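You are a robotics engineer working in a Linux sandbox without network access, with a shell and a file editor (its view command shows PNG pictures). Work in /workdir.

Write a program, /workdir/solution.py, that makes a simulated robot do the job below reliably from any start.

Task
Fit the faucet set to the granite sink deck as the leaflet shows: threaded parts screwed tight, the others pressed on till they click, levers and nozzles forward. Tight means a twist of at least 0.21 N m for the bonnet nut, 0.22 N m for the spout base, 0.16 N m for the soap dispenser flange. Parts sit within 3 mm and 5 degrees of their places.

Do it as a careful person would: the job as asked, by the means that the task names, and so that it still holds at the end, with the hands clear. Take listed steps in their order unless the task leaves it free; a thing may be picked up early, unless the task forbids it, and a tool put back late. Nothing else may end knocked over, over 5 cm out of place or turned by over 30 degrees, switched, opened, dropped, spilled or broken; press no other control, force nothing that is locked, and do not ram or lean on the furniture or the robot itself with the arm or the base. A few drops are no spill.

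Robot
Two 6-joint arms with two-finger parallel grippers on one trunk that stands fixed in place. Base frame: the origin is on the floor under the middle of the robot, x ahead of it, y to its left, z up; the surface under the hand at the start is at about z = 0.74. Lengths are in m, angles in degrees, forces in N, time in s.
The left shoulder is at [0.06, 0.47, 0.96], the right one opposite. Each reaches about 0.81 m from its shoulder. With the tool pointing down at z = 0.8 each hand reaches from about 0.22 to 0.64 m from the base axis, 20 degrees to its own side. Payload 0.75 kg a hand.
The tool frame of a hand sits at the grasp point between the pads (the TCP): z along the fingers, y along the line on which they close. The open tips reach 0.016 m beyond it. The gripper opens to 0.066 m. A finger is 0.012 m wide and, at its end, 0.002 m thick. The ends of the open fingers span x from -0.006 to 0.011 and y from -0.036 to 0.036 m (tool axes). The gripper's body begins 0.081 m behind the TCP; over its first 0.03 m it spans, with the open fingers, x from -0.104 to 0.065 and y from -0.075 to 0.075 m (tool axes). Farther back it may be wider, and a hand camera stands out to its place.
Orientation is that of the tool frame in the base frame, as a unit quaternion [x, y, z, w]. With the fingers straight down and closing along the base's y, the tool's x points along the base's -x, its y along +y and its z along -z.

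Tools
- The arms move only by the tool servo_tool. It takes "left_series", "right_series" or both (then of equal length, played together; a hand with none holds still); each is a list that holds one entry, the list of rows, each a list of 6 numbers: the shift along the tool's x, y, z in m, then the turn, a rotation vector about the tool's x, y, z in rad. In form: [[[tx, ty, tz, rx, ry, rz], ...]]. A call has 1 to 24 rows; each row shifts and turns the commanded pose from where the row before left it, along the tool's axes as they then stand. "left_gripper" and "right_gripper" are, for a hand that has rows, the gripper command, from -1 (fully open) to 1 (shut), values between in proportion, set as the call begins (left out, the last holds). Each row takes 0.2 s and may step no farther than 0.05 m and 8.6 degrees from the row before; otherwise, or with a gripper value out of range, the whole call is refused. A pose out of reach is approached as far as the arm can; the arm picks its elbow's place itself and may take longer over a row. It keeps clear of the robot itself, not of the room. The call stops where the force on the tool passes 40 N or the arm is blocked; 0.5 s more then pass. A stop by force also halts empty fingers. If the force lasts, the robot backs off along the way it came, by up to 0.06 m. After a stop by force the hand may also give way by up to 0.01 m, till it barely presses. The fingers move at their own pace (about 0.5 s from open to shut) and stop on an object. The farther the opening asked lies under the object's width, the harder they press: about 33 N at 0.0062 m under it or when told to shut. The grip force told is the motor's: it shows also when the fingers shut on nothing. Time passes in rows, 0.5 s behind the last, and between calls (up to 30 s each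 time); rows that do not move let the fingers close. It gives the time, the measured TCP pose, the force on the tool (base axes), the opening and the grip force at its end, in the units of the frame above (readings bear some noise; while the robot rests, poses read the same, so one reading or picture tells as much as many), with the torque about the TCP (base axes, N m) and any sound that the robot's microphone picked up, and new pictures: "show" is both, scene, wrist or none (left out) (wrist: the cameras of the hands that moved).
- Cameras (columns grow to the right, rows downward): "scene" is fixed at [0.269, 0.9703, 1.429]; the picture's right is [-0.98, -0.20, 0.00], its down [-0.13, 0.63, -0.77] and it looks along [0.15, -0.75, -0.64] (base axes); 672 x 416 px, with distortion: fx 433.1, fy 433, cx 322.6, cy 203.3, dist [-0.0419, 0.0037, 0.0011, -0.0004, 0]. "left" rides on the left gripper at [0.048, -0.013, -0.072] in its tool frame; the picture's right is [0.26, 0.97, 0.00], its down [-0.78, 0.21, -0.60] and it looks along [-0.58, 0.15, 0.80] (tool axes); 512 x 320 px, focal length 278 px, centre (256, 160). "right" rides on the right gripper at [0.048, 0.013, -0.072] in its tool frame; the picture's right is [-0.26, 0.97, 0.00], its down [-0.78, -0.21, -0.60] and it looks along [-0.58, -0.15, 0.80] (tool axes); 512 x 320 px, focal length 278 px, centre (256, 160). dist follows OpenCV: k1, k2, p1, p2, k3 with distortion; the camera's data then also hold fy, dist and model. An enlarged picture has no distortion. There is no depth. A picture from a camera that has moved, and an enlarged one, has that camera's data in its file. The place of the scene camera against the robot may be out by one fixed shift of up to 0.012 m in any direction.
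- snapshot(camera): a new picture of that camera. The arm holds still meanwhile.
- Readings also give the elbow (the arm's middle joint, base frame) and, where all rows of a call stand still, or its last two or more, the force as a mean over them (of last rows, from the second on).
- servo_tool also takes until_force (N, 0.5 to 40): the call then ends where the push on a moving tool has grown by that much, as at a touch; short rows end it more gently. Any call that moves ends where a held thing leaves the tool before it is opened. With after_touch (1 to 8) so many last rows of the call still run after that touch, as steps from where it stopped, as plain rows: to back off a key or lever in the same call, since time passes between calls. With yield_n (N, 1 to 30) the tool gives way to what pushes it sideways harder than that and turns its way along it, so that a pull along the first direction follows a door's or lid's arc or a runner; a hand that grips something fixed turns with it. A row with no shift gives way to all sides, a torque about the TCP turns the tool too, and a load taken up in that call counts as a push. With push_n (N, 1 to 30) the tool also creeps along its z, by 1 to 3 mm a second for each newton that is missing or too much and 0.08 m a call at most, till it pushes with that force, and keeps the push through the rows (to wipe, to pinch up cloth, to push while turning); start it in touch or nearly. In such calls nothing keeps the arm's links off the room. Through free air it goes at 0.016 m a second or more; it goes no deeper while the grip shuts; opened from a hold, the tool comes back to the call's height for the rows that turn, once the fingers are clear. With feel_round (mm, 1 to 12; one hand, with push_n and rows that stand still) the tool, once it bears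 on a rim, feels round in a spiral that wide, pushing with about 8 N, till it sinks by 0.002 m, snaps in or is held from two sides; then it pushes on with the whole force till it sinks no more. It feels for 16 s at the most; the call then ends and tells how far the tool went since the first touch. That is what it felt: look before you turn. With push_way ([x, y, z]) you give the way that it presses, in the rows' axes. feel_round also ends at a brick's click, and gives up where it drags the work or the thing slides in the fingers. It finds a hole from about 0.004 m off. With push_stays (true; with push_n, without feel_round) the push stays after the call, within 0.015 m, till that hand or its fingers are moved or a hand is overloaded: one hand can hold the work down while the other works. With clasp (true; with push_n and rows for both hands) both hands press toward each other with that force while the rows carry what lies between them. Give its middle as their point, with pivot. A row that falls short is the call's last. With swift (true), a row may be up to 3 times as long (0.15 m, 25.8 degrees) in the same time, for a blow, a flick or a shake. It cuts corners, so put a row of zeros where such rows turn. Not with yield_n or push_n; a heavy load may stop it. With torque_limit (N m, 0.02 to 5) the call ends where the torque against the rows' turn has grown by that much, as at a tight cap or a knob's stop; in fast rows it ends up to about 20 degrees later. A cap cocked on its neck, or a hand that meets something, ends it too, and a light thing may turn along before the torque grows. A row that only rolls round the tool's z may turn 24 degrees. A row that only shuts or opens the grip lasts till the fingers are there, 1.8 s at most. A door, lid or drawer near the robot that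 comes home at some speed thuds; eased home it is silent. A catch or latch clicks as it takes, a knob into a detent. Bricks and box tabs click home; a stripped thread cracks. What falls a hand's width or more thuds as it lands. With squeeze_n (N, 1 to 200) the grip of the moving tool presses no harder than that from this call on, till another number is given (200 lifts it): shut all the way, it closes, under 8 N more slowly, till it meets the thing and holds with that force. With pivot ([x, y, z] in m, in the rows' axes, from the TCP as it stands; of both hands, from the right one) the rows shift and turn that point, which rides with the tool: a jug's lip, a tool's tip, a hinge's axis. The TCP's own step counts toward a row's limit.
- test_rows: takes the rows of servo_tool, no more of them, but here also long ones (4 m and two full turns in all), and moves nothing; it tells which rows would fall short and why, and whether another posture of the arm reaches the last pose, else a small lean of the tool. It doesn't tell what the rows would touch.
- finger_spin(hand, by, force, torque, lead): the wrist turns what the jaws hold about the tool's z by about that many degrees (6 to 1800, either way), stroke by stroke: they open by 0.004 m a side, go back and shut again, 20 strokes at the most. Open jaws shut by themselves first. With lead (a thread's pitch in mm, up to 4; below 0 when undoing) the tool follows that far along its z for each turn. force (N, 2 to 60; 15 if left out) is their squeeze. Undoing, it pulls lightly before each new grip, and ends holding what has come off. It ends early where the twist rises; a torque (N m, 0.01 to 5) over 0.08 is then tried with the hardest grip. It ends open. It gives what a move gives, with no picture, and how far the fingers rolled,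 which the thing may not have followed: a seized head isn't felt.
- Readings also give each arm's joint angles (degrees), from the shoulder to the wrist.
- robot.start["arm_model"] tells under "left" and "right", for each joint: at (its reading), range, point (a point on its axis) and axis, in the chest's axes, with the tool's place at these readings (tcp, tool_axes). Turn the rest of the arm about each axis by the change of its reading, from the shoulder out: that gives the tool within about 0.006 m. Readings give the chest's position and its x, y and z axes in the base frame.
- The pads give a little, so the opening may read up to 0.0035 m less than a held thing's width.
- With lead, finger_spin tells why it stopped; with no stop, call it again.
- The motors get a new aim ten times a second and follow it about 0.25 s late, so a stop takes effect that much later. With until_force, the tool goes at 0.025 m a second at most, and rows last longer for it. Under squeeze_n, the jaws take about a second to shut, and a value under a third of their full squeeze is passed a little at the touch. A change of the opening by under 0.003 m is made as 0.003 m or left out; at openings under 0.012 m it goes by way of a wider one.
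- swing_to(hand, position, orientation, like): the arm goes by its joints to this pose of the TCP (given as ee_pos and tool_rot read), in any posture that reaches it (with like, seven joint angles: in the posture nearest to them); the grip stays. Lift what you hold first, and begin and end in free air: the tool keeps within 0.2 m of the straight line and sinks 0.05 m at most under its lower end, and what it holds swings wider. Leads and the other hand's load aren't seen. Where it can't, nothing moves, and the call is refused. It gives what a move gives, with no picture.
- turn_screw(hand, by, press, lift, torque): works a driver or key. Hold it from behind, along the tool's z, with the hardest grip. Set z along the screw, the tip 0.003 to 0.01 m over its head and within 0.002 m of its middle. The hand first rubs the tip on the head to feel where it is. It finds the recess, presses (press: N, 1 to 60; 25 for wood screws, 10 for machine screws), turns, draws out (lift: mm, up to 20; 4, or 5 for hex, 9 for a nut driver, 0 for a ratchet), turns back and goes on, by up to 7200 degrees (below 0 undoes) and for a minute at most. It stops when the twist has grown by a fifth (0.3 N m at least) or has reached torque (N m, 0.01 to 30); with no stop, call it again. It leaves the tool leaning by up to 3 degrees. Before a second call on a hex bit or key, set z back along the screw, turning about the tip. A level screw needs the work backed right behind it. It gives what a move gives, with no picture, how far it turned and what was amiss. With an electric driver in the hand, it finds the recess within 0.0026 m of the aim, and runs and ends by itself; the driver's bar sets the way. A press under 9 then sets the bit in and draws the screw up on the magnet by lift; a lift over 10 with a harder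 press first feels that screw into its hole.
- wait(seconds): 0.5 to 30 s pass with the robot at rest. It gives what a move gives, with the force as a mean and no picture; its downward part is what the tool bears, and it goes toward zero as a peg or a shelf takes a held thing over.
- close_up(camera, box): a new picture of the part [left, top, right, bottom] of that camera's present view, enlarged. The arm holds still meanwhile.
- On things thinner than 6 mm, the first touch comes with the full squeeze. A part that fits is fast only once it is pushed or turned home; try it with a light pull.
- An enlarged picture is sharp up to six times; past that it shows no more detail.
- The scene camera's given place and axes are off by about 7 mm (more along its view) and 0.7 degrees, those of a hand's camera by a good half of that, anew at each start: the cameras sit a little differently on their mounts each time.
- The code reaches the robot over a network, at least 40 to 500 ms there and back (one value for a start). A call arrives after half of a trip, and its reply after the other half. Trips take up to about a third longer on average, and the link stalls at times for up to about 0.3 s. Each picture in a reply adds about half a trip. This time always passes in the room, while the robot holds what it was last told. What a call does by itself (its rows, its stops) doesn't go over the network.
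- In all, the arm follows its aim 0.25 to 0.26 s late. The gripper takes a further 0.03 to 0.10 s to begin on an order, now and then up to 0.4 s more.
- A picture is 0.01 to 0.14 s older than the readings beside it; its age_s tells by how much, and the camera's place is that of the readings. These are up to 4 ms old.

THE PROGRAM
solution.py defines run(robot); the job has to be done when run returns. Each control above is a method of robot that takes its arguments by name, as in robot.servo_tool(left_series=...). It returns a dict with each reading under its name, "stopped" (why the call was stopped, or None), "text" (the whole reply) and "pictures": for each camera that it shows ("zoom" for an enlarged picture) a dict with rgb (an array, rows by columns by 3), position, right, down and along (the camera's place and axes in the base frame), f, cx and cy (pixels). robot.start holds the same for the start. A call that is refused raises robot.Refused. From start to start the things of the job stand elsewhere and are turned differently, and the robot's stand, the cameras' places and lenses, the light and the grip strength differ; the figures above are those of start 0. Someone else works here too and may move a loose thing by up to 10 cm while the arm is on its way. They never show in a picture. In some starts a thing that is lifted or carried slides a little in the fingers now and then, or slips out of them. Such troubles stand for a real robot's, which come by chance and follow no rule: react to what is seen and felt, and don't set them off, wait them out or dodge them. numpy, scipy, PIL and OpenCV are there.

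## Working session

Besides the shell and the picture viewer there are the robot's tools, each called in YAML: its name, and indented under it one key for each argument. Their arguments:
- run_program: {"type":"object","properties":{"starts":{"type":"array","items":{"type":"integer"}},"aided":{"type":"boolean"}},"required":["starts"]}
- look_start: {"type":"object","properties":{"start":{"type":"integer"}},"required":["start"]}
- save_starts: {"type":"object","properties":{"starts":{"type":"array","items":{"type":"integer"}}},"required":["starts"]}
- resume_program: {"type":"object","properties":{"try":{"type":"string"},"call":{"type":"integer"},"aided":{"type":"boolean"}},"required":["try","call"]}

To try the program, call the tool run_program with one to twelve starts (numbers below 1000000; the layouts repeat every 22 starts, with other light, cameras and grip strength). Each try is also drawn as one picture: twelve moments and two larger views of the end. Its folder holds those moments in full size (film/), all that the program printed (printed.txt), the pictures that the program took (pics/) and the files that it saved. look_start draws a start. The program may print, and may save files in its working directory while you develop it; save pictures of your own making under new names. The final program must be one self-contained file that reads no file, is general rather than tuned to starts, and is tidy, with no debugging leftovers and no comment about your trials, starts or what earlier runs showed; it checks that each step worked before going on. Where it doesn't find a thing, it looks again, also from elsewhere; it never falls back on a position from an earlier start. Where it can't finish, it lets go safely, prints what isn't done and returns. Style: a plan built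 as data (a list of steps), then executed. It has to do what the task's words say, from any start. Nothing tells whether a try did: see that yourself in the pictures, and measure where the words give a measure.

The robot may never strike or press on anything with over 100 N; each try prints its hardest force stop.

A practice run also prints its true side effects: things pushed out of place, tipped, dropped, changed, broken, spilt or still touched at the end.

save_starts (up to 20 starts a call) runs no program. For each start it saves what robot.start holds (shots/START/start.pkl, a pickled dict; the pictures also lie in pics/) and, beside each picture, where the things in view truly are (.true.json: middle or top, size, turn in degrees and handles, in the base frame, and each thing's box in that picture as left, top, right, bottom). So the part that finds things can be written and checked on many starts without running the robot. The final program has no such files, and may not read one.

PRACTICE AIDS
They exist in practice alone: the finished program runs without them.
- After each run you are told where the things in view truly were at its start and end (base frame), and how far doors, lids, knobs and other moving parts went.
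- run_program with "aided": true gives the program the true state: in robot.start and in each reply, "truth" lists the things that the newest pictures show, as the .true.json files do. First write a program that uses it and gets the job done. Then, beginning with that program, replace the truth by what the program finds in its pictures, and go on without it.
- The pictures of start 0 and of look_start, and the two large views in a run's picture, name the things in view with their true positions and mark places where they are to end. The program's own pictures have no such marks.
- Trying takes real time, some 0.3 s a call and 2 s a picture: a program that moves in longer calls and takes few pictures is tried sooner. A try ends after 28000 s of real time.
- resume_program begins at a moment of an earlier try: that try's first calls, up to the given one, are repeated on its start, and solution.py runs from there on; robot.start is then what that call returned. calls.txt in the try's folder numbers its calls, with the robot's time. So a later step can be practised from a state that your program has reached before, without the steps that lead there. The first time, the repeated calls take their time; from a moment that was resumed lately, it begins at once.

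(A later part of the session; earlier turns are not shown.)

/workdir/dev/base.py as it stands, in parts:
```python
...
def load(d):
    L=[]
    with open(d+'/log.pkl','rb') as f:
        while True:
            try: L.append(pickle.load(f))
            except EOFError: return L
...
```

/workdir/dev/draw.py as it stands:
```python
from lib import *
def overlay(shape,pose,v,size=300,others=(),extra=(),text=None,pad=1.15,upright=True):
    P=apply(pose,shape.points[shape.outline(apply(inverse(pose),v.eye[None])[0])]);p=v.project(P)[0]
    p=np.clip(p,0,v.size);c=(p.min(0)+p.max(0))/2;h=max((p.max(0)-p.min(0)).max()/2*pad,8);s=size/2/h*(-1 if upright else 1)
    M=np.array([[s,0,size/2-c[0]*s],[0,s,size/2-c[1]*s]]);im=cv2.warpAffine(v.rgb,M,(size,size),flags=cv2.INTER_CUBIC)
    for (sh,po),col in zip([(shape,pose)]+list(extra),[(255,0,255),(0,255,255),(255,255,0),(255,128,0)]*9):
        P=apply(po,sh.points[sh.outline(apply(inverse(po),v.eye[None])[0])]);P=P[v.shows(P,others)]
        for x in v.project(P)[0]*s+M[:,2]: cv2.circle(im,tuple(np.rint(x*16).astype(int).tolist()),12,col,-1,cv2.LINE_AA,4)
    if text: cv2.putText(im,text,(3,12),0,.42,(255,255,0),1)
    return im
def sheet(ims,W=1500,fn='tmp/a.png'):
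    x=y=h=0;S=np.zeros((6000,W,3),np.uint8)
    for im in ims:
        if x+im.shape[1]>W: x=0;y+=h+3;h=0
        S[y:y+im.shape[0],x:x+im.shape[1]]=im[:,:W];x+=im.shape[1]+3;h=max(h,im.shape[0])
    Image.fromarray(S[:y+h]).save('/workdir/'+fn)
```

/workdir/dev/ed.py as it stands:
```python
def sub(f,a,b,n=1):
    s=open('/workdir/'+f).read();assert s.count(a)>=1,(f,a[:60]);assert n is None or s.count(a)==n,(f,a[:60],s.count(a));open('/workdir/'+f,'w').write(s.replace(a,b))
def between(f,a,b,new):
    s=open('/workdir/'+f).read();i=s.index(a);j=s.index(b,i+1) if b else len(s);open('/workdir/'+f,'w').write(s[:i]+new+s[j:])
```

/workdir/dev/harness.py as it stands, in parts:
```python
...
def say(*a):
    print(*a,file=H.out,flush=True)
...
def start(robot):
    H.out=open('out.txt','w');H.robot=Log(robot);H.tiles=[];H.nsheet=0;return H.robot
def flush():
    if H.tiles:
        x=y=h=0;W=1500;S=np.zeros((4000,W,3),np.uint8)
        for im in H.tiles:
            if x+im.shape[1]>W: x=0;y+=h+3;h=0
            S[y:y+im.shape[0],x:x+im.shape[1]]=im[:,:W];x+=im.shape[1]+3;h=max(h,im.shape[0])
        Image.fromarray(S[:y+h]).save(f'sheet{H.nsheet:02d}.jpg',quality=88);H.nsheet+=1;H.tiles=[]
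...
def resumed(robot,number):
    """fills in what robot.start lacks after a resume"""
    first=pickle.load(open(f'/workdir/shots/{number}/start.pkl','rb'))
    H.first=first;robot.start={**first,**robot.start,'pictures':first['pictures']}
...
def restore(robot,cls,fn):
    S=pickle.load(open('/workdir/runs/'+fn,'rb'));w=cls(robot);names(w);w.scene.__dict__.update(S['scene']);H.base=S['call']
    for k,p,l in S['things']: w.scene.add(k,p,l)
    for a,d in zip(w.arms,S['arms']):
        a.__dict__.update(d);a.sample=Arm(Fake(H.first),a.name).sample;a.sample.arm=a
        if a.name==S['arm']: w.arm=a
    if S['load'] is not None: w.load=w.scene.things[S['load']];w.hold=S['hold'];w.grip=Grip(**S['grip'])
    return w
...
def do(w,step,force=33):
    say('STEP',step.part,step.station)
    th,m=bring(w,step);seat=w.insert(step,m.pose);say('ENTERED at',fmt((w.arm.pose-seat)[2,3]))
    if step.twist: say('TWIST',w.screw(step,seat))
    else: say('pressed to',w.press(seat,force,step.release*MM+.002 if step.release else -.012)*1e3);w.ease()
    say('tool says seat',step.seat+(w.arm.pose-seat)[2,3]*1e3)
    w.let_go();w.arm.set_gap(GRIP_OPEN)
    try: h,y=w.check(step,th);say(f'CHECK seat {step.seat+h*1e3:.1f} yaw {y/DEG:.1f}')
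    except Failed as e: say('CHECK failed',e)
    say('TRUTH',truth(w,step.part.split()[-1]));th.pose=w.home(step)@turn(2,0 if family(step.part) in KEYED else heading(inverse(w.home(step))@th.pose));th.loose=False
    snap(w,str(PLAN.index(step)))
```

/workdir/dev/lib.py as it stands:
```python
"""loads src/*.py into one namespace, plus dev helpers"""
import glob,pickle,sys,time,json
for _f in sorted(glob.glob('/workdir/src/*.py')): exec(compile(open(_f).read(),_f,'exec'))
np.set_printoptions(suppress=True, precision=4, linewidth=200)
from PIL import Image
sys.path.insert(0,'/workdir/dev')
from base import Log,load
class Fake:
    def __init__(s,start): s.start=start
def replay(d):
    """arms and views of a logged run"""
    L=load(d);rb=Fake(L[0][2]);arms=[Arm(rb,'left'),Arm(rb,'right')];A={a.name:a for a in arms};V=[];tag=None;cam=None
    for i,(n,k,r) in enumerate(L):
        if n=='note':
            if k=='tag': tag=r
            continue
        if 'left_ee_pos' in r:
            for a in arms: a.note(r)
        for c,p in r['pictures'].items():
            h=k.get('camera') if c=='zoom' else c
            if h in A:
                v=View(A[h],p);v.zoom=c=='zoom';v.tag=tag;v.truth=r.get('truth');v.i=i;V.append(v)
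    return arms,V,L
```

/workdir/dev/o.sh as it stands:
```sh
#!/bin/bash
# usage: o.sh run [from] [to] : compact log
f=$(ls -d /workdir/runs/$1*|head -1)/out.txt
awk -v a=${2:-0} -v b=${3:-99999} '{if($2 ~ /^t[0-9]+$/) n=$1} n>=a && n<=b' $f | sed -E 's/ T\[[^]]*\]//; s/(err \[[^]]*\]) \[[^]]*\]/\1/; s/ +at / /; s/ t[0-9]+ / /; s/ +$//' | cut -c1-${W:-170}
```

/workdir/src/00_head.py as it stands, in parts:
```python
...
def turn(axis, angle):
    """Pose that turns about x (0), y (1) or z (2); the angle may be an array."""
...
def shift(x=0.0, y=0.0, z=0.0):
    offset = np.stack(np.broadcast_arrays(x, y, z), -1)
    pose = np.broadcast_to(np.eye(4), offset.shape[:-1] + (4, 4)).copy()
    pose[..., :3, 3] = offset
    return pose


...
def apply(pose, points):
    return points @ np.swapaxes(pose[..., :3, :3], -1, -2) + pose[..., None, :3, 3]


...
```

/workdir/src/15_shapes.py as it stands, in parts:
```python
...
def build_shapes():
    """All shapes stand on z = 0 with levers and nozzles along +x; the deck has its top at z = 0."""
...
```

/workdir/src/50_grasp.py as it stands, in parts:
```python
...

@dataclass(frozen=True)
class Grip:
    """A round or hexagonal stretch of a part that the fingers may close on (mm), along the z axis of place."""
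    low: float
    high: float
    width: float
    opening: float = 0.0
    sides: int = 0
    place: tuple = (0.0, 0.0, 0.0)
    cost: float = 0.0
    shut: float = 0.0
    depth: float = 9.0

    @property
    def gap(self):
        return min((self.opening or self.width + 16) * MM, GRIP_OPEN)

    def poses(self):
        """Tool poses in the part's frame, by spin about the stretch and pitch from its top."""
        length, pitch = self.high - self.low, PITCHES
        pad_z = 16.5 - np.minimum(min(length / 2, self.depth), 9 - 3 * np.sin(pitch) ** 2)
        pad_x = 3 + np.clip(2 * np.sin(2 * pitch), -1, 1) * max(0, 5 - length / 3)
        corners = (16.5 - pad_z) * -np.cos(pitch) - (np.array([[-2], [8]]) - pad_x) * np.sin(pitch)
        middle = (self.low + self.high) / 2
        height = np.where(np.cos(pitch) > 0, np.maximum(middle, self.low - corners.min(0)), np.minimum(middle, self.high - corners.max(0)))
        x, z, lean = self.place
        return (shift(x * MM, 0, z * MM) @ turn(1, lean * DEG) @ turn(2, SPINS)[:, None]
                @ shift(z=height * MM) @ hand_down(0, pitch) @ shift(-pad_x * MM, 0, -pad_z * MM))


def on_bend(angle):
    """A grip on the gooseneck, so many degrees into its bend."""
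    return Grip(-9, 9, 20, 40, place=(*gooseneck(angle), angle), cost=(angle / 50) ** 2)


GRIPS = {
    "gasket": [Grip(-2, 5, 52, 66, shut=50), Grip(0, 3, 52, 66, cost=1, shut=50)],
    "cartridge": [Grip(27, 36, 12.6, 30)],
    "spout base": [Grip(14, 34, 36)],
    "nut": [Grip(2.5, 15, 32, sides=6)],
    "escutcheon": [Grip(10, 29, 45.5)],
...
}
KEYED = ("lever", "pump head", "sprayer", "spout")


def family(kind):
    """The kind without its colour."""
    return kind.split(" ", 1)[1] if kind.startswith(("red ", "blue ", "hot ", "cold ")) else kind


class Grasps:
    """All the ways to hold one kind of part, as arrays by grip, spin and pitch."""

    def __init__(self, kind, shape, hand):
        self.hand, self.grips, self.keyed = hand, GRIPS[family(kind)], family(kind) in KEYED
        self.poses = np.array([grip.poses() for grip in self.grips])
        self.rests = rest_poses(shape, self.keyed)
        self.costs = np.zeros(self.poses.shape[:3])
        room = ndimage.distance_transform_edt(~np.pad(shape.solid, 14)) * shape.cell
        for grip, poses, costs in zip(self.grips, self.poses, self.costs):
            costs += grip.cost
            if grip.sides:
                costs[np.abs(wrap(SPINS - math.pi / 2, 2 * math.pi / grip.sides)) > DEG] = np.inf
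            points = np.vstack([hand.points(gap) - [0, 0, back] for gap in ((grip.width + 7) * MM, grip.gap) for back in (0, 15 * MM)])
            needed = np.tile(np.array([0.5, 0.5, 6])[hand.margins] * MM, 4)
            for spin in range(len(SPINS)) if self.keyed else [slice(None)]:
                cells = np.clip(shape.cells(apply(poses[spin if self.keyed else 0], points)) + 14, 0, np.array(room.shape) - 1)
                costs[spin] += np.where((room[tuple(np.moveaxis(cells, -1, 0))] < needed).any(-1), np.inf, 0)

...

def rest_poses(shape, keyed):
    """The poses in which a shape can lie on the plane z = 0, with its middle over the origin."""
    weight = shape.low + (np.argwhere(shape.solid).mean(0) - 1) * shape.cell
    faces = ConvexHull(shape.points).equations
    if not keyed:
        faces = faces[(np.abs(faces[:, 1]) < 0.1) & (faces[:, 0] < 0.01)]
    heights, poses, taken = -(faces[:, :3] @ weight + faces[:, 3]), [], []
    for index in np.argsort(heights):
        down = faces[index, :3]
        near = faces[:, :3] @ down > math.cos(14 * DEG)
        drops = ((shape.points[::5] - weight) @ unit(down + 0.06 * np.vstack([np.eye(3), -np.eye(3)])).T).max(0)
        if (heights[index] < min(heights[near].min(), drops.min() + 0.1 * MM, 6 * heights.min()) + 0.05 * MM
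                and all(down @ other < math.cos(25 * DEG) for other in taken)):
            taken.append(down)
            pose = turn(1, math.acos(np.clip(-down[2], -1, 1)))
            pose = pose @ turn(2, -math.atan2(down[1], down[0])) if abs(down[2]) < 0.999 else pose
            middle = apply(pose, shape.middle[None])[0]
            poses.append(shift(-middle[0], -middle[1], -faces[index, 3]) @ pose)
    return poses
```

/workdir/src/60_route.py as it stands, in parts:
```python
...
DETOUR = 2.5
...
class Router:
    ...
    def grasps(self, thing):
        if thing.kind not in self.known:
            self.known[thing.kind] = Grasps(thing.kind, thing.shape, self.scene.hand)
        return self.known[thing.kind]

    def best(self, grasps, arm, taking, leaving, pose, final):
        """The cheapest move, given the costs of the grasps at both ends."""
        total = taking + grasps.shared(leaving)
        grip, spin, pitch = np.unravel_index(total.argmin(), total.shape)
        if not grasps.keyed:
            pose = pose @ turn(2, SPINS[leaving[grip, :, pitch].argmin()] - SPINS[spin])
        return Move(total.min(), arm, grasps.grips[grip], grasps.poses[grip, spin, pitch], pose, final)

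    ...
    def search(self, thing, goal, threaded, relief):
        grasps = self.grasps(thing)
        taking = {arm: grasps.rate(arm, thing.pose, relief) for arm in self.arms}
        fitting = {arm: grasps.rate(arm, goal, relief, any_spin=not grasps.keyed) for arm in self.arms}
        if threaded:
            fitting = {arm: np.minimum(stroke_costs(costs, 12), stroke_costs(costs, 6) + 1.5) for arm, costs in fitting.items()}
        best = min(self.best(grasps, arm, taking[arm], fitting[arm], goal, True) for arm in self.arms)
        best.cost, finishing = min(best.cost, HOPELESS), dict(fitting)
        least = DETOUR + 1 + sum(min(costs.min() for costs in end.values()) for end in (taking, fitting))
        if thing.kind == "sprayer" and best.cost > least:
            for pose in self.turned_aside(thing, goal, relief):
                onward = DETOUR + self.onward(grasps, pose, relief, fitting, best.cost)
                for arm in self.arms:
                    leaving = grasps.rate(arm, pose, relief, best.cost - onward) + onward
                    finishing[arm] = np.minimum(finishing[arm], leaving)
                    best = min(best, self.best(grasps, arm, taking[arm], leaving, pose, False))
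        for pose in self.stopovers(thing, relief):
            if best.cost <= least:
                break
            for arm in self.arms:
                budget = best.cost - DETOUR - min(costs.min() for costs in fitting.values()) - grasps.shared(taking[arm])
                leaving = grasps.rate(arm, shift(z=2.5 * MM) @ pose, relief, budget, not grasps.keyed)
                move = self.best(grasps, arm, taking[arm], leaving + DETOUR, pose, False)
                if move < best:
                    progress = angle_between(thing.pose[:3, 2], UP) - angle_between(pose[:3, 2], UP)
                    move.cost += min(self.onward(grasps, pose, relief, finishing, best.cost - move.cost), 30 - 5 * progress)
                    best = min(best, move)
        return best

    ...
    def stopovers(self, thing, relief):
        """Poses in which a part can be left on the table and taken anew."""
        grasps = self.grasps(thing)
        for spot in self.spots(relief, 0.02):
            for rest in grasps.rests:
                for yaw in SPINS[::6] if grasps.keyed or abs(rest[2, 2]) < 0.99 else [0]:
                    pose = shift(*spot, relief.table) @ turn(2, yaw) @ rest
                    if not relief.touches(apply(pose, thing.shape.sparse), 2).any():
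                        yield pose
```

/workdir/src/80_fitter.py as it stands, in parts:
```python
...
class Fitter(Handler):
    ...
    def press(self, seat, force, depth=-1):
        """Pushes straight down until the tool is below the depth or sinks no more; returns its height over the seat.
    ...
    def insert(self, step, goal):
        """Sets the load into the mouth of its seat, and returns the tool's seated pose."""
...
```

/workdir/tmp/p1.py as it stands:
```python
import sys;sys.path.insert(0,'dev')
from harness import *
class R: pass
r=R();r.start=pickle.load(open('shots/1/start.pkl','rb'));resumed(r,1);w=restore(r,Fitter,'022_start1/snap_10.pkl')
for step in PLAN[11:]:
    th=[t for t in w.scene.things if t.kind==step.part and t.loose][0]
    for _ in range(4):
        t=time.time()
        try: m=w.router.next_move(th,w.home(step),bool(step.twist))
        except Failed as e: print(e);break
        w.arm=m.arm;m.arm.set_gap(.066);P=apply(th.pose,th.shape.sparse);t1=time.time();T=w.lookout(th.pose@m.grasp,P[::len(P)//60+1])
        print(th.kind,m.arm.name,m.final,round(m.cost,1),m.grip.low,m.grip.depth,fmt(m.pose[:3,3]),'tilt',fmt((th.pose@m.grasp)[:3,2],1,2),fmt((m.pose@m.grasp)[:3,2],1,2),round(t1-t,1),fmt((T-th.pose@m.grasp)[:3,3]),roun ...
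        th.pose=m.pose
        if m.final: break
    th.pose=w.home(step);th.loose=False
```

View /workdir/runs/027_start1/film.png

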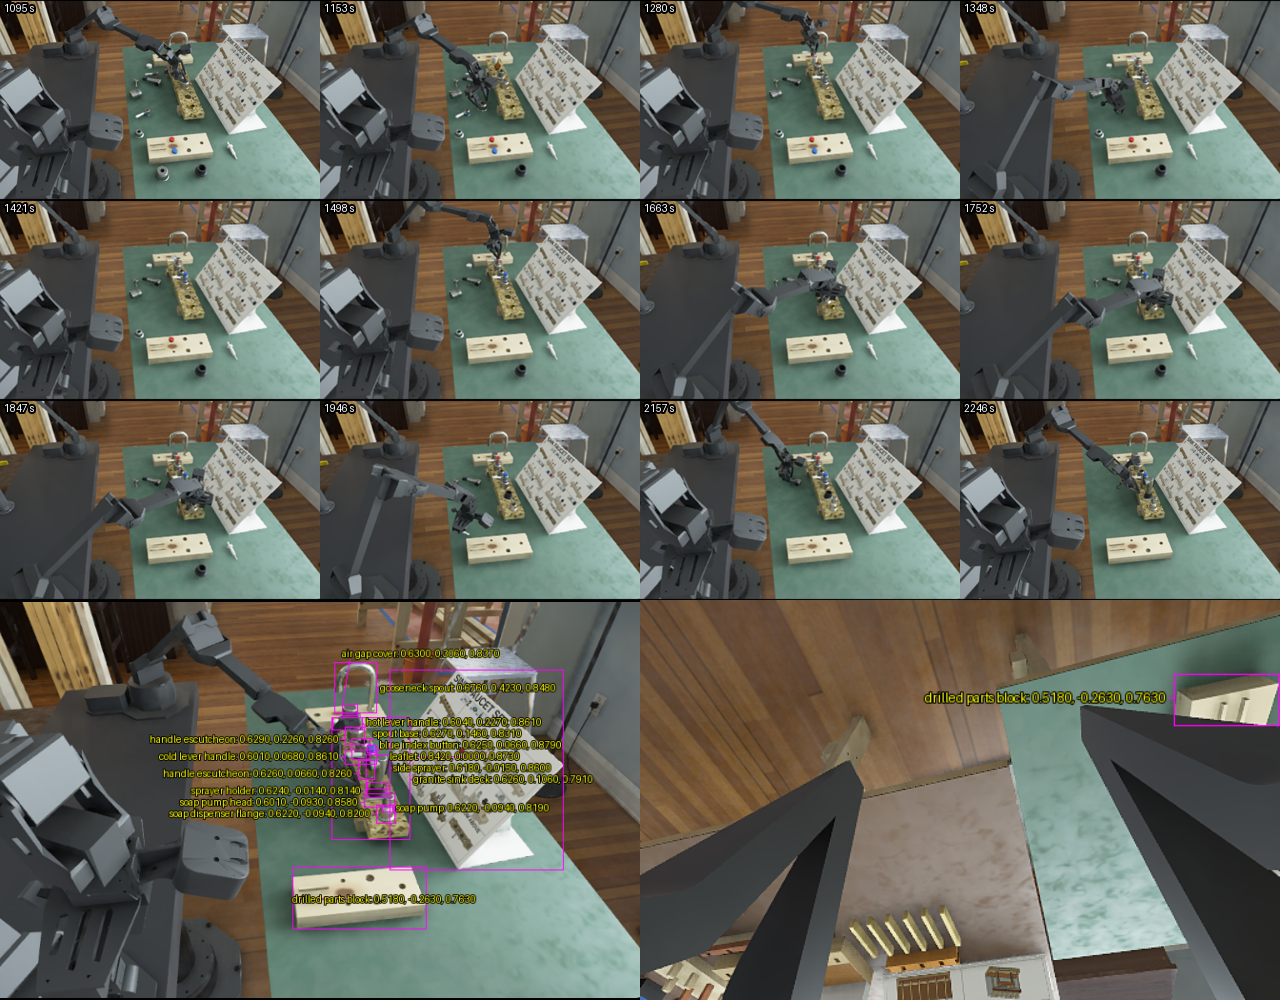

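```bash
cd /workdir; grep -E "snap|pop|click|thud|heard" runs/027_start1/out.txt | grep -v SNAP | sed -E 's/ at .* gap/ gap/' | cut -c1-200; W=130 dev/o.sh 027 720 731; echo; W=130 dev/o.sh 027 888 899; echo;  W=190 dev/o.sh 027 957 990
```

```text
667 t1499 l n3  gap 20.4 push 12 heard: snap
692 t1548 l n3  gap 33.7 push 17 heard: snap
728 t1626 l n4  gap 40.8 push 20 heard: snap
849 t1908 r n3  gap 31.6 push 6 heard: snap
940 t2117 r n3  gap 22.8 push 23 heard: snap
720 l n3 [617.3 315.4 888.3] err [-1.4 -0.2 -1.7] F[2 1 3] gap 41.8 push 2
721 l n4 [616.5 315.6 880.4] err [-2.2 0.0 -5.0] F[1 -0 3] gap 41.8 push 3
ENTERED [31.3]
722 l n5 [615.8 316.3 873.3] err [-0.7 0.7 -4.0] F[4 -0 4] gap 41.8 push 4
723 l n5 [614.7 317.0 859.9] err [-1.8 1.4 -10.4] F[3 0 4] gap 41.8 push 6
724 l n7 [614.2 317.6 847.9] err [-2.3 2.0 -9.0] F[-3 2 5] gap 41.8 push 5
725 l n7 [617.0 317.1 845.9] err [0.5 1.4 1.0] F[-14 6 15] gap 41.5 push 5
726 l n3 [617.7 316.4 845.2] err [1.3 0.8 2.3] F[-9 4 16] gap 41.5 push 10
727 l n3 [616.9 316.1 840.9] err [0.4 0.5 -1.3] F[-2 2 19] gap 40.8 push 16
728 l n4 [617.3 316.8 839.5] err [0.9 1.1 1.6] F[-8 5 26] gap 40.8 push 20 heard: snap
pressed to -9.560539951520507
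729 l n4 [616.6 316.8 840.6] err [0.2 1.2 2.1] F[3 0 2] gap 40.8
tool says seat -8.425083352545325
730 l n2 [616.3 316.1 840.5] err [-0.1 0.5 2.0] F[3 0 -1] gap 56.8
731 l n6 [597.4 327.4 852.0] err [-0.1 0.4 1.8] F[8 -2 -4] gap 56.8

888 r n4 [616.4 -97.2 868.2] err [-0.2 -0.7 -2.1] F[-2 -1 3] gap 5.4 push 2
889 r n4 [616.3 -97.2 860.1] err [-0.4 -0.7 -5.1] F[2 1 3] gap 5.4 push 3
890 r n5 [616.6 -97.1 853.5] err [-0.0 -0.6 -3.6] F[-10 -5 8] gap 5.4 push 5
891 r n5 [617.3 -96.5 853.2] err [0.7 0.0 2.7] F[-6 -5 14] gap 5.4 push 8
892 r n3 [617.5 -96.4 853.1] err [0.9 0.1 2.9] F[-1 -2 19] gap 5.4 push 13
893 r n3 [617.5 -96.4 853.1] err [0.8 0.1 3.0] F[4 -0 24] gap 5.4 push 19
894 r n3 [617.5 -96.3 852.8] err [0.9 0.2 2.7] F[2 0 30] gap 5.4 push 25
895 r n3 [617.5 -96.6 852.5] err [0.8 -0.1 2.7] F[8 3 33] gap 5.4 push 30
896 r n3 [617.5 -96.6 852.3] err [0.9 -0.1 2.8] F[15 6 36] gap 5.4 push 33
pressed to -1.0014818893721023
897 r n5 [617.3 -96.4 857.5] err [0.6 0.1 6.2] F[-7 -3 -2] gap 5.4
tool says seat -23.799425928441508
898 r n2 [617.6 -95.8 859.2] err [1.0 0.7 7.9] F[-5 -1 -1] gap 16.7
899 r n6 [614.8 -117.7 864.6] err [2.3 0.1 0.9] F[12 4 -4] gap 16.7

957 l n4 [380.9 157.7 759.8] err [-1.1 1.5 1.0] F[-7 6 4] gap 25.2
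958 l n2 [380.6 157.4 759.7] err [-1.4 1.2 0.9] F[-8 7 8] gap 39.1
959 l n6 [390.1 158.8 784.8] err [0.6 -2.3 2.6] F[-2 1 -4] gap 40.1
MOVE sprayer left True 5.6 19 [619.6 -8.4 798.7] tilt [0.32 0.67 -0.67] [0.58 -0.44 -0.68] real 1474
960 l n22 [327.7 120.6 799.2] err [-0.5 0.1 0.5] F[-4 10 3] gap 66.0
   fit sprayer 3.5 score 0.45 moved [-6.4 -1.8 -0.3] turned [1.5 0.6 2.1] -> [369.1 203.5 749.6]
MOVE sprayer left True 5.7 19 [619.6 -8.4 798.7] tilt [0.46 0.63 -0.62] [0.72 -0.33 -0.61] real 1495
961 l n4 [325.5 100.0 797.6] err [0.0 -0.1 0.2] F[-3 7 3] gap 66.0
   fit sprayer 3.5 score 0.37 moved [-0.9 1.0 0.5] turned [-1.5 0.9 -1.7] -> [369.7 204.2 748.6]
962 l n3 [333.1 89.9 785.9] err [0.3 1.2 0.4] F[-4 9 3] gap 43.9
963 l n4 [337.0 94.6 778.9] err [-0.0 0.5 -0.8] F[1 -4 2] gap 43.9
964 l n4 [341.3 101.0 772.6] err [-0.4 0.9 -0.6] F[0 -3 2] gap 43.9
965 l n4 [345.1 104.0 770.2] err [0.6 0.2 0.9] F[1 -4 2] gap 43.9
966 l n2 [345.2 104.3 770.0] err [0.7 0.5 0.7] F[-0 -1 3] gap 28.6
967 l n9 [346.2 104.2 817.9] err [1.7 0.5 0.6] F[3 -6 -5] gap 28.6
   fit sprayer 1.2 score 0.47 moved [-3.0 1.7 2.7] turned [-1.2 -1.9 -0.7] -> [42.6 42.4 88.8]
   fit sprayer 3.5 score 0.51 moved [-3.3 1.7 3.2] turned [-1.8 -1.8 -1.5] -> [42.7 42.4 89.0]
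hold [-5.0 -2.1 -0.0] [-0.3 1.2 1.9]
968 l n17 [566.7 -40.7 945.7] err [0.6 1.7 -4.3] F[-1 1 1] gap 28.6
   fit sprayer 1.2 score 0.44 moved [-0.6 0.4 0.1] turned [-0.9 1.6 -1.9] -> [43.9 42.3 87.6]
   fit sprayer 3.5 score 0.46 moved [-0.8 0.5 0.7] turned [-1.5 1.9 -2.7] -> [44.2 42.4 87.8]
   fit deck+ 2 score 0.55 moved [-0.3 0.4 0.9] turned [-0.0 -0.0 -0.1] -> [-0.2 0.5 0.8]
970 l n9 [582.7 -3.1 946.2] err [0.3 1.1 -1.5] F[11 -12 -2] gap 28.6
971 l n4 [583.6 -3.2 938.2] err [1.2 1.0 -1.5] F[2 -1 2] gap 28.6
972 l n3 [583.7 -3.4 934.8] err [1.4 0.9 1.1] F[2 -2 2] gap 28.6
973 l n3 [581.9 -3.4 929.4] err [-0.4 0.8 -2.4] F[2 -2 2] gap 28.6 push 1
974 l n4 [581.8 -4.1 926.2] err [-0.6 0.1 -0.2] F[1 -2 4] gap 28.6 push 1
ENTERED [26.5]
975 l n4 [579.8 -3.8 919.1] err [-2.0 0.3 -4.1] F[2 -3 3] gap 28.6 push 3
976 l n5 [579.6 -4.1 905.2] err [-2.2 0.0 -10.9] F[2 -3 2] gap 28.6 push 4
977 l n7 [581.7 -4.7 902.1] err [-0.1 -0.6 -0.0] F[-5 3 8] gap 28.6 push 5
978 l n4 [582.4 -5.2 901.9] err [0.6 -1.0 2.7] F[-3 1 13] gap 28.6 push 9
979 l n3 [582.0 -5.5 901.4] err [0.2 -1.3 2.5] F[3 -6 18] gap 28.6 push 15
980 l n3 [580.4 -5.9 899.1] err [-1.4 -1.7 0.7] F[1 -5 21] gap 28.6 push 20
981 l n3 [571.5 10.9 832.1] err [-10.3 15.1 -64.0] F[1 -3 6] gap 0.0 stopped in row 3 (left hand): the held thing left the tool; the commanded pose is now the measured one
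FAILED the sprayer is not in the fingers
```

View /workdir/runs/027_start1/sheet02.jpg

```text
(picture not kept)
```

```bash
cd /workdir
cat > tmp/r1.py <<'EOF'
import sys;sys.path.insert(0,'dev')
from lib import *
S=build_shapes()
for k,s in S.items():
    if family(k) in GRIPS and not k.startswith(('blue','cold')):
        weight = s.low + (np.argwhere(s.solid).mean(0) - 1) * s.cell
        print(k,np.round(weight*1e3,1),[(np.round(p[2,:3],2).tolist(),round((apply(p,weight[None])[0,2])*1e3,1)) for p in rest_poses(s,family(k) in KEYED)])
import glob
R={}
for f in sorted(glob.glob('shots/*/pics/000_*.true.json')):
    d=json.load(open(f));n=int(f.split('/')[1])
    for t in (d if isinstance(d,list) else d.get('things',d)):
        R.setdefault(t['name'],{})[n,tuple(t['centre'])]=t
for k,v in R.items():
    print(k,len(v),sorted({(t.get('tilt'),round((t['foot_top_z'][1]-.74)*1e3)) for t in v.values()}))
print(list(R['soap pump'].values())[0])
for (n,c),t in sorted(R['soap pump'].items()): print(n,c,t['yaw'],round(math.hypot(c[0]-.06,abs(c[1])-.47),3))
EOF
python3 tmp/r1.py
```

```text
gasket [0.  0.  1.6] [([-0.0, 0.0, -1.0], np.float64(1.4)), ([0.0, 0.0, 1.0], np.float64(1.6))]
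red cartridge [-0.  -0.  20.8] [([0.98, 0.06, 0.18], np.float64(11.2)), ([0.0, 0.0, 1.0], np.float64(20.8)), ([-0.0, 0.0, -1.0], np.float64(35.2))]
hot lever [22.7  0.  18.7] [([-0.13, -0.99, -0.06], np.float64(11.1)), ([-0.13, 0.99, -0.06], np.float64(11.1)), ([-0.1, -0.01, -0.99], np.float64(12.2)), ([-0.32, 0.0, 0.95], np.float64(15.2)), ([-1.0, 0.0, 0.0], np.float64(42.3))]
red button [-0. -0. 12.] [([-0.0, 0.0, -1.0], np.float64(6.9)), ([0.7, -0.05, 0.71], np.float64(10.6)), ([0.71, 0.05, -0.7], np.float64(10.9)), ([1.0, 0.0, 0.0], np.float64(10.9)), ([0.0, 0.0, 1.0], np.float64(12.0))]
spout base [ 0.1  0.1 16.5] [([0.0, 0.0, 1.0], np.float64(16.5)), ([0.97, -0.0, -0.26], np.float64(21.8)), ([-0.0, 0.0, -1.0], np.float64(23.5))]
nut [ 0. -0.  9.] [([-0.0, 0.0, -1.0], np.float64(7.0)), ([0.0, 0.0, 1.0], np.float64(9.0)), ([1.0, -0.0, 0.0], np.float64(16.0))]
escutcheon [ 0.   0.  19.1] [([-0.0, 0.0, -1.0], np.float64(16.9)), ([0.0, 0.0, 1.0], np.float64(19.1)), ([0.99, -0.0, -0.12], np.float64(23.5)), ([0.83, -0.0, -0.55], np.float64(24.2))]
cap [-0.  -0.  10.4] [([-0.0, 0.0, -1.0], np.float64(5.6)), ([0.0, 0.0, 1.0], np.float64(10.4)), ([1.0, 0.0, 0.0], np.float64(17.6))]
cover [-0.  -0.  34.5] [([1.0, 0.0, 0.0], np.float64(20.4)), ([-0.0, 0.0, -1.0], np.float64(23.4)), ([0.0, 0.0, 1.0], np.float64(34.5))]
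flange [-0.1 -0.1 10. ] [([0.0, 0.0, 1.0], np.float64(10.0)), ([-0.0, 0.0, -1.0], np.float64(14.0)), ([0.95, 0.08, -0.3], np.float64(17.7)), ([0.72, 0.09, -0.69], np.float64(18.9))]
holder [-0.  -0.  21.2] [([-0.0, 0.0, -1.0], np.float64(18.8)), ([0.96, 0.06, -0.26], np.float64(19.8)), ([0.0, 0.0, 1.0], np.float64(21.2)), ([0.83, 0.04, 0.56], np.float64(22.0))]
pump [-0.  -0.  45.5] [([0.99, -0.06, 0.16], np.float64(9.7)), ([-0.0, 0.0, -1.0], np.float64(32.5)), ([0.0, 0.0, 1.0], np.float64(45.5))]
pump head [ 5.9  0.  12.2] [([-0.01, 0.0, -1.0], np.float64(10.2)), ([-0.15, -0.99, 0.0], np.float64(10.6)), ([-0.15, 0.99, 0.0], np.float64(10.6)), ([0.0, 0.0, 1.0], np.float64(12.2)), ([-0.08, -0.44, -0.89], np.float64(12.4)), ([-0.12, 0.66, -0.74], np.float64(12.9)), ([-0.25, -0.84, 0.47], np.float64(14.4)), ([-0.27, 0.74, 0.61], np.float64(15.0))]
sprayer [ 0.1 -0.  63.7] [([0.01, 1.0, 0.02], np.float64(13.6)), ([0.01, -1.0, 0.02], np.float64(13.6)), ([0.49, 0.87, 0.02], np.float64(13.6)), ([0.46, -0.89, 0.02], np.float64(13.7)), ([1.0, -0.0, 0.0], np.float64(17.1)), ([-0.97, 0.0, 0.25], np.float64(24.5)), ([-0.08, 0.02, -1.0], np.float64(47.1)), ([0.0, 0.0, 1.0], np.float64(63.7))]
spout [ 38.7  -0.1 122.9] [([-0.0, 1.0, -0.02], np.float64(11.4)), ([-0.0, -1.0, -0.02], np.float64(11.5))]
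granite sink deck 20 [(0, 102)]
red faucet cartridge 20 [(0, 84)]
handle escutcheon 40 [(0, 36)]
blue faucet cartridge 20 [(0, 84)]
spout gasket 20 [(0, 49)]
soap pump 20 [(81, 26), (81, 28)]
side sprayer 20 [(89, 30), (89, 37)]
bonnet nut 40 [(0, 16)]
hot lever handle 20 [(0, 32)]
red index button 20 [(0, 49)]
cold lever handle 20 [(0, 32)]
blue index button 20 [(0, 49)]
spout base 19 [(0, 40)]
gooseneck spout 20 [(1, 211)]
soap dispenser flange 1 [(0, 24)]
{'name': 'soap pump', 'centre': [0.468, -0.317, 0.748], 'size': [0.022, 0.022, 0.078], 'yaw': 33.0, 'tilt': 81, 'foot_top_z': [0.729, 0.768], 'box': [341, 100, 350, 114]}
0 (0.468, -0.317, 0.748) 33.0 0.436
1 (0.735, -0.301, 0.748) -171.0 0.696
2 (0.702, -0.457, 0.748) -132.0 0.642
3 (0.309, -0.066, 0.748) -19.0 0.475
4 (0.625, -0.303, 0.748) -112.0 0.589
5 (0.301, -0.265, 0.748) -162.0 0.316
6 (0.63, -0.137, 0.748) -91.0 0.66
7 (0.589, -0.492, 0.748) 167.0 0.529
8 (0.722, -0.374, 0.748) 76.0 0.669
9 (0.688, -0.33, 0.748) 139.0 0.643
10 (0.7, -0.18, 0.748) 118.0 0.703
11 (0.289, -0.177, 0.748) -18.0 0.372
12 (0.659, -0.287, 0.748) -161.0 0.626
13 (0.693, -0.314, 0.749) -22.0 0.652
14 (0.492, -0.442, 0.748) -90.0 0.433
15 (0.733, -0.299, 0.748) 156.0 0.694
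16 (0.63, -0.364, 0.748) -179.0 0.58
17 (0.405, -0.405, 0.748) 97.0 0.351
18 (0.313, -0.317, 0.748) -81.0 0.296
19 (0.738, -0.425, 0.748) -49.0 0.679
```

```bash
cd /workdir; python3 - <<'EOF'
import sys;sys.path.insert(0,'dev')
from ed import *
between('src/50_grasp.py','def rest_poses(',None,'''def rest_poses(kind, shape):
    """The poses in which a part lies on the plane z = 0 with its middle over the origin, each with how unusual it is."""
    poses = []
    for lean, roll, oddness in RESTS[family(kind)]:
        pose = turn(1, lean * DEG) @ turn(2, roll * DEG)
        middle = apply(pose, shape.middle[None])[0]
        poses.append((shift(-middle[0], -middle[1], -apply(pose, shape.points)[:, 2].min()) @ pose, oddness))
    return poses
''')
sub('src/50_grasp.py','''KEYED = ("lever", "pump head", "sprayer", "spout")
''','''KEYED = ("lever", "pump head", "sprayer", "spout")

# How a part can rest on the table: the lean of its axis and its roll about it (degrees), and how unusual that is.
STANDING, UPSIDE_DOWN = (0, 0, 0), (180, 0, 1)
RESTS = {
    "gasket": [STANDING],
    "cartridge": [STANDING, (79.6, 0, 1)],
    "spout base": [STANDING, (105, 0, 1), UPSIDE_DOWN],
    "nut": [STANDING, (90, 0, 1), UPSIDE_DOWN],
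    "escutcheon": [STANDING, (97, 0, 1), UPSIDE_DOWN],
    "lever": [STANDING, (93.5, 82.5, 1), (93.5, -82.5, 1), (174, 0, 1)],
    "button": [STANDING, (45, 0, 1), UPSIDE_DOWN],
    "cap": [STANDING, (90, 0, 1), UPSIDE_DOWN],
    "cover": [STANDING, (90, 0, 0)],
    "flange": [STANDING, (107, 0, 1), UPSIDE_DOWN],
    "holder": [STANDING, (105, 0, 1), (56, 0, 1), UPSIDE_DOWN],
    "pump": [(81, 0, 0)],
    "pump head": [STANDING, (90, 81, 1), (90, -81, 1), UPSIDE_DOWN],
    "sprayer": [(89, 90, 0), (89, -90, 0)],
    "spout": [(91, 90, 1), (91, -90, 1)],
}
''')
sub('src/50_grasp.py','rest_poses(shape, self.keyed)','rest_poses(kind, shape)')
sub('src/60_route.py','for rest in grasps.rests:','for rest, oddness in grasps.rests:')
sub('src/60_route.py','''                        yield pose''','''                        yield pose, DETOUR + 2 * oddness''')
sub('src/60_route.py','for pose in self.stopovers(thing, relief):','for pose, detour in self.stopovers(thing, relief):')
sub('src/60_route.py','budget = best.cost - DETOUR -','budget = best.cost - detour -')
sub('src/60_route.py','leaving + DETOUR, pose, False)','leaving + detour, pose, False)')
sub('src/60_route.py','"""Poses in which a part can be left on the table and taken anew."""','"""Poses in which a part can be left on the table and taken anew, with the cost of doing so."""')
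between('src/75_plan.py','@dataclass(frozen=True)',None,'''@dataclass(frozen=True)
class Step:
    """A part and its station, and how it is fastened there.

    Seat and entry are the heights over the deck (mm) where the part is home and where it first meets its seat.
    It is screwed to a twist (N m), or pressed with up to a push (N), till it clicks if it has a catch; a part
    that the fingers can't follow all the way is let go a little over its seat (mm).
    """
    part: str
    station: str
    seat: float
    entry: float
    twist: float = 0.0
    push: float = 33.0
    clicks: bool = False
    release: float = 0.0


PLAN = [
    Step("gasket", "spout stud", 0, 25, push=8, release=5),
    Step("blue cartridge", "cold valve", 1, 22),
    Step("red cartridge", "hot valve", 1, 22),
    Step("spout base", "spout stud", 3, 25, twist=0.22),
    Step("nut", "cold valve", 13, 25, twist=0.21),
    Step("nut", "hot valve", 13, 25, twist=0.21),
    Step("escutcheon", "cold valve", 0, 29, push=12),
    Step("escutcheon", "hot valve", 0, 29, push=12),
    Step("cold lever", "cold valve", 37, 57, clicks=True),
    Step("hot lever", "hot valve", 37, 57, clicks=True),
    Step("blue button", "cold valve", 62, 69, clicks=True),
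    Step("red button", "hot valve", 62, 69, clicks=True),
    Step("cap", "air gap body", 22, 34, clicks=True),
    Step("cover", "air gap body", 0, 38, clicks=True),
    Step("flange", "soap stud", 0, 15, twist=0.16),
    Step("holder", "sprayer hole", -14, 0, clicks=True),
    Step("pump", "soap stud", -28, 4, push=10),
    Step("pump head", "soap stud", 39, 50, clicks=True),
    Step("sprayer", "sprayer hole", -4, 26, push=8),
    Step("spout", "spout stud", 13, 43, clicks=True),
]
''')
sub('dev/harness.py','w.press(seat,force,','w.press(seat,step.push,')
EOF
grep -h "MOVE.*cartridge\|MOVE.*button" runs/0*/out.txt | cut -c1-100 | sort | uniq | head; python3 - <<'EOF'
import json,glob
for n in range(20):
    d=json.load(open(f'/workdir/shots/{n}/pics/000_scene.true.json'));d=d if isinstance(d,list) else d['things']
    print(n,[(t['centre'],t['size'],t['yaw'],t['foot_top_z']) for t in d if t['name']=='side sprayer'])
EOF
python3 tmp/p1.py | tail -5; grep -n "truth" runs/027_start1/out.txt | head -2; python3 - <<'EOF'
import sys;sys.path.insert(0,'/workdir/dev')
from base import load
L=load('/workdir/runs/027_start1')
for n,k,r in L[::-1]:
    if n!='note' and r.get('truth'):
        print([t for t in r['truth'] if 'spout' in t['name'] and 'goose' in t['name']]);break
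EOF
```

```text
MOVE blue button left True 1.4 [618.6 71.8 863.2] tilt [0.48 -0.42 -0.77] real 1176
MOVE blue button right False 4.6 [474.0 -38.0 736.2] tilt [0.32 0.12 -0.94] real 1150
MOVE blue cartridge left True 1.2 [618.6 71.8 804.6] tilt [0.40 -0.50 -0.77] real 109
MOVE blue cartridge left True 1.2 [618.6 71.8 804.6] tilt [0.40 -0.50 -0.77] real 116
MOVE blue cartridge left True 1.2 [618.6 71.8 804.6] tilt [0.40 -0.50 -0.77] real 123
MOVE blue cartridge left True 1.3 [620.0 71.5 803.4] tilt [0.41 -0.49 -0.77]
MOVE blue cartridge right False 4.0 [492.0 -50.0 736.2] tilt [0.32 0.12 -0.94] real 81
MOVE blue cartridge right False 4.0 [492.0 -50.0 736.2] tilt [0.32 0.12 -0.94] real 86
MOVE blue cartridge right False 4.0 [492.0 -50.0 736.2] tilt [0.32 0.12 -0.94] real 97
MOVE blue cartridge right False 4.1 [462.0 -20.0 735.2] tilt [0.12 0.32 -0.94]
0 [([0.343, 0.552, 0.754], [0.03, 0.052, 0.111], 39.0, [0.737, 0.77])]
1 [([0.478, 0.211, 0.754], [0.03, 0.052, 0.111], -79.0, [0.737, 0.77])]
2 [([0.324, 0.335, 0.754], [0.03, 0.052, 0.111], 92.0, [0.737, 0.77])]
3 [([0.499, 0.662, 0.754], [0.03, 0.052, 0.111], -30.0, [0.737, 0.77])]
4 [([0.377, 0.535, 0.754], [0.03, 0.052, 0.111], -156.0, [0.737, 0.77])]
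5 [([0.453, 0.48, 0.754], [0.03, 0.052, 0.111], -23.0, [0.737, 0.77])]
6 [([0.475, 0.466, 0.754], [0.03, 0.052, 0.111], -33.0, [0.737, 0.77])]
7 [([0.358, 0.375, 0.754], [0.03, 0.052, 0.111], -3.0, [0.737, 0.77])]
8 [([0.671, 0.38, 0.754], [0.03, 0.052, 0.111], -120.0, [0.737, 0.77])]
9 [([0.438, 0.283, 0.755], [0.03, 0.052, 0.111], 22.0, [0.732, 0.777])]
10 [([0.425, 0.561, 0.754], [0.03, 0.052, 0.111], -31.0, [0.737, 0.77])]
11 [([0.355, 0.686, 0.754], [0.03, 0.052, 0.111], -144.0, [0.737, 0.77])]
12 [([0.58, 0.227, 0.754], [0.03, 0.052, 0.111], 135.0, [0.737, 0.77])]
13 [([0.527, 0.589, 0.754], [0.03, 0.052, 0.111], 29.0, [0.737, 0.77])]
14 [([0.269, 0.297, 0.754], [0.03, 0.052, 0.111], -136.0, [0.737, 0.77])]
15 [([0.518, 0.53, 0.754], [0.03, 0.052, 0.111], -61.0, [0.737, 0.77])]
16 [([0.372, 0.442, 0.754], [0.03, 0.052, 0.111], 2.0, [0.737, 0.77])]
17 [([0.253, 0.41, 0.747], [0.03, 0.052, 0.111], -72.0, [0.717, 0.777])]
18 [([0.44, 0.406, 0.754], [0.03, 0.052, 0.111], 130.0, [0.737, 0.77])]
19 [([0.459, 0.147, 0.754], [0.03, 0.052, 0.111], -127.0, [0.737, 0.77])]
pump head right True 1.1 3 9.0 [615.6 -88.2 841.2] tilt [0.45 -0.21 -0.87] [0.41 0.28 -0.87] 0.2 [-28.1 46.2 30.0] 0.1
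sprayer left False 15.3 34 9.0 [326.1 43.0 748.9] tilt [0.16 -0.10 -0.98] [0.17 0.10 -0.98] 6.5 [-13.2 7.1 30.0] 0.1
sprayer left False 12.1 34 9.0 [617.1 -8.2 798.2] tilt [-0.61 -0.20 -0.77] [0.71 -0.28 -0.64] 7.2 [28.6 60.7 50.0] 0.1
sprayer right True 3.2 88 9.0 [617.1 -8.2 798.2] tilt [0.31 0.81 -0.50] [0.86 0.13 -0.50] 0.2 [-49.6 -45.2 30.0] 0.1
spout left True 2.3 -9 9.0 [620.2 151.8 815.2] tilt [0.63 0.01 -0.77] [0.64 -0.01 -0.77] 2.1 [-119.8 -30.7 30.0] 0.1
[{'name': 'gooseneck spout', 'centre': [0.676, 0.423, 0.848], 'size': [0.027, 0.136, 0.202], 'yaw': -90.0, 'tilt': 1, 'foot_top_z': [0.745, 0.951], 'handles': [[0.73, 0.423, 0.848]]}]
```

```bash
cd /workdir; python3 - <<'EOF'
import sys;sys.path.insert(0,'dev')
from draw import *
ims=[]
for n in (17,9,14):
  for c in('scene','left'):
    d=json.load(open(f'shots/{n}/pics/000_{c}.true.json'));d=d if isinstance(d,list) else d['things']
    b=[t['box'] for t in d if t['name']=='side sprayer']
    if not b: continue
    b=b[0];im=np.array(Image.open(f'shots/{n}/pics/000_{c}.png').convert('RGB'));x,y=(b[0]+b[2])/2,(b[1]+b[3])/2;s=300/(max(b[2]-b[0],b[3]-b[1])*2.2)
    o=cv2.warpAffine(im,np.array([[s,0,150-x*s],[0,s,150-y*s]]),(300,300),flags=cv2.INTER_CUBIC);cv2.putText(o,f'{n} {c}',(3,12),0,.45,(255,255,0));ims.append(o)
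sheet(ims)
EOF
cat > solution.py <<'EOF'
import sys; sys.path.insert(0,'/workdir/dev')
from harness import *
def run(robot):
    resumed(robot,1);robot=start(robot);w=restore(robot,Fitter,'027_start1/snap_17.pkl');sc=w.scene
    try:
        for step in PLAN[18:20]: do(w,step)
    except Failed as e: say('FAILED',e)
    finally: flush()
EOF
```

```text
(no output)
```

View /workdir/tmp/a.png

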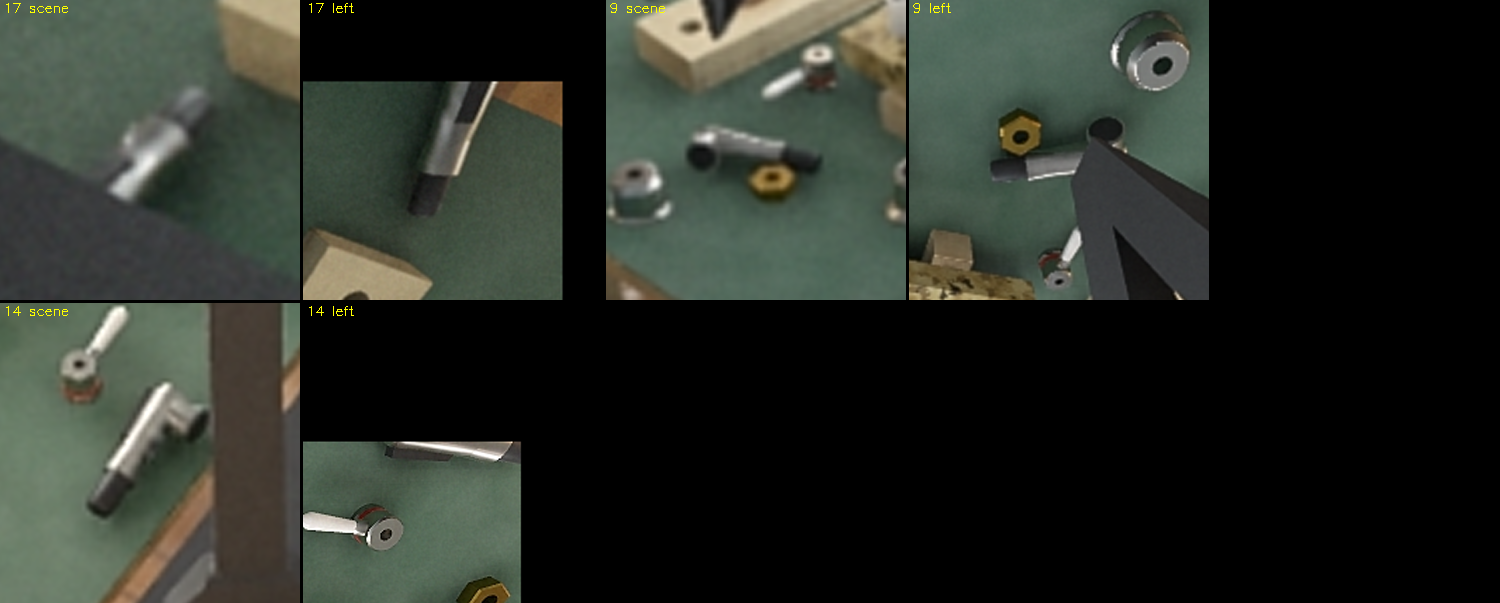

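resume_program:
  try: "027_start1"
  call: 945
  aided: true

```text
start 1: the program ran to its end; ended at 2277 s after 52 calls; force stops 0; side effects: fs sprayer is still touched; fs sprayer does not stay where it was left; picture: runs/028_start1/film.png
truly, at the start (base frame, m): granite sink deck middle [0.626, 0.106, 0.791], turned -91.0 degrees; red faucet cartridge middle [0.556, -0.235, 0.796], turned -91.0 degrees; handle escutcheon middle [0.396, 0.408, 0.758], turned 118.0 degrees; blue faucet cartridge middle [0.555, -0.291, 0.796], turned -91.0 degrees; handle escutcheon middle [0.435, -0.36, 0.758], turned -175.0 degrees; spout gasket middle [0.439, -0.26, 0.787], turned -91.0 degrees; soap pump middle [0.735, -0.301, 0.748], turned -171.0 degrees; side sprayer middle [0.478, 0.211, 0.754], turned -79.0 degrees; bonnet nut middle [0.366, 0.273, 0.748], turned -64.0 degrees; hot lever handle middle [0.489, 0.269, 0.756], turned -88.0 degrees; red index button middle [0.5, -0.233, 0.779], turned -91.0 degrees; bonnet nut middle [0.501, 0.094, 0.748], turned 143.0 degrees; cold lever handle middle [0.4, -0.049, 0.756], turned -63.0 degrees; blue index button middle [0.499, -0.289, 0.779], turned -91.0 degrees; spout base middle [0.455, -0.155, 0.76], turned 161.0 degrees; gooseneck spout middle [0.676, 0.423, 0.848], turned -90.0 degrees
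truly, at the end (base frame, m): granite sink deck middle [0.626, 0.106, 0.791], turned -91.0 degrees; handle escutcheon middle [0.626, 0.066, 0.826], turned 124.0 degrees; handle escutcheon middle [0.629, 0.226, 0.826], turned -38.0 degrees; soap pump middle [0.622, -0.094, 0.819], turned -139.0 degrees; side sprayer middle [0.616, -0.013, 0.908], turned -92.0 degrees; red index button middle [0.629, 0.226, 0.879], turned -55.0 degrees; cold lever handle middle [0.601, 0.068, 0.861], turned -94.0 degrees; gooseneck spout middle [0.676, 0.423, 0.848], turned -90.0 degrees; soap dispenser flange middle [0.622, -0.094, 0.82], turned -79.0 degrees; soap pump head middle [0.601, -0.093, 0.858], turned -91.0 degrees; sprayer holder middle [0.624, -0.014, 0.814], turned 167.0 degrees; air gap cover middle [0.63, 0.306, 0.837], turned 134.0 degrees; leaflet middle [0.842, 0.0, 0.873], turned -87.0 degrees; drilled parts block middle [0.518, -0.263, 0.763], turned -92.0 degrees
```

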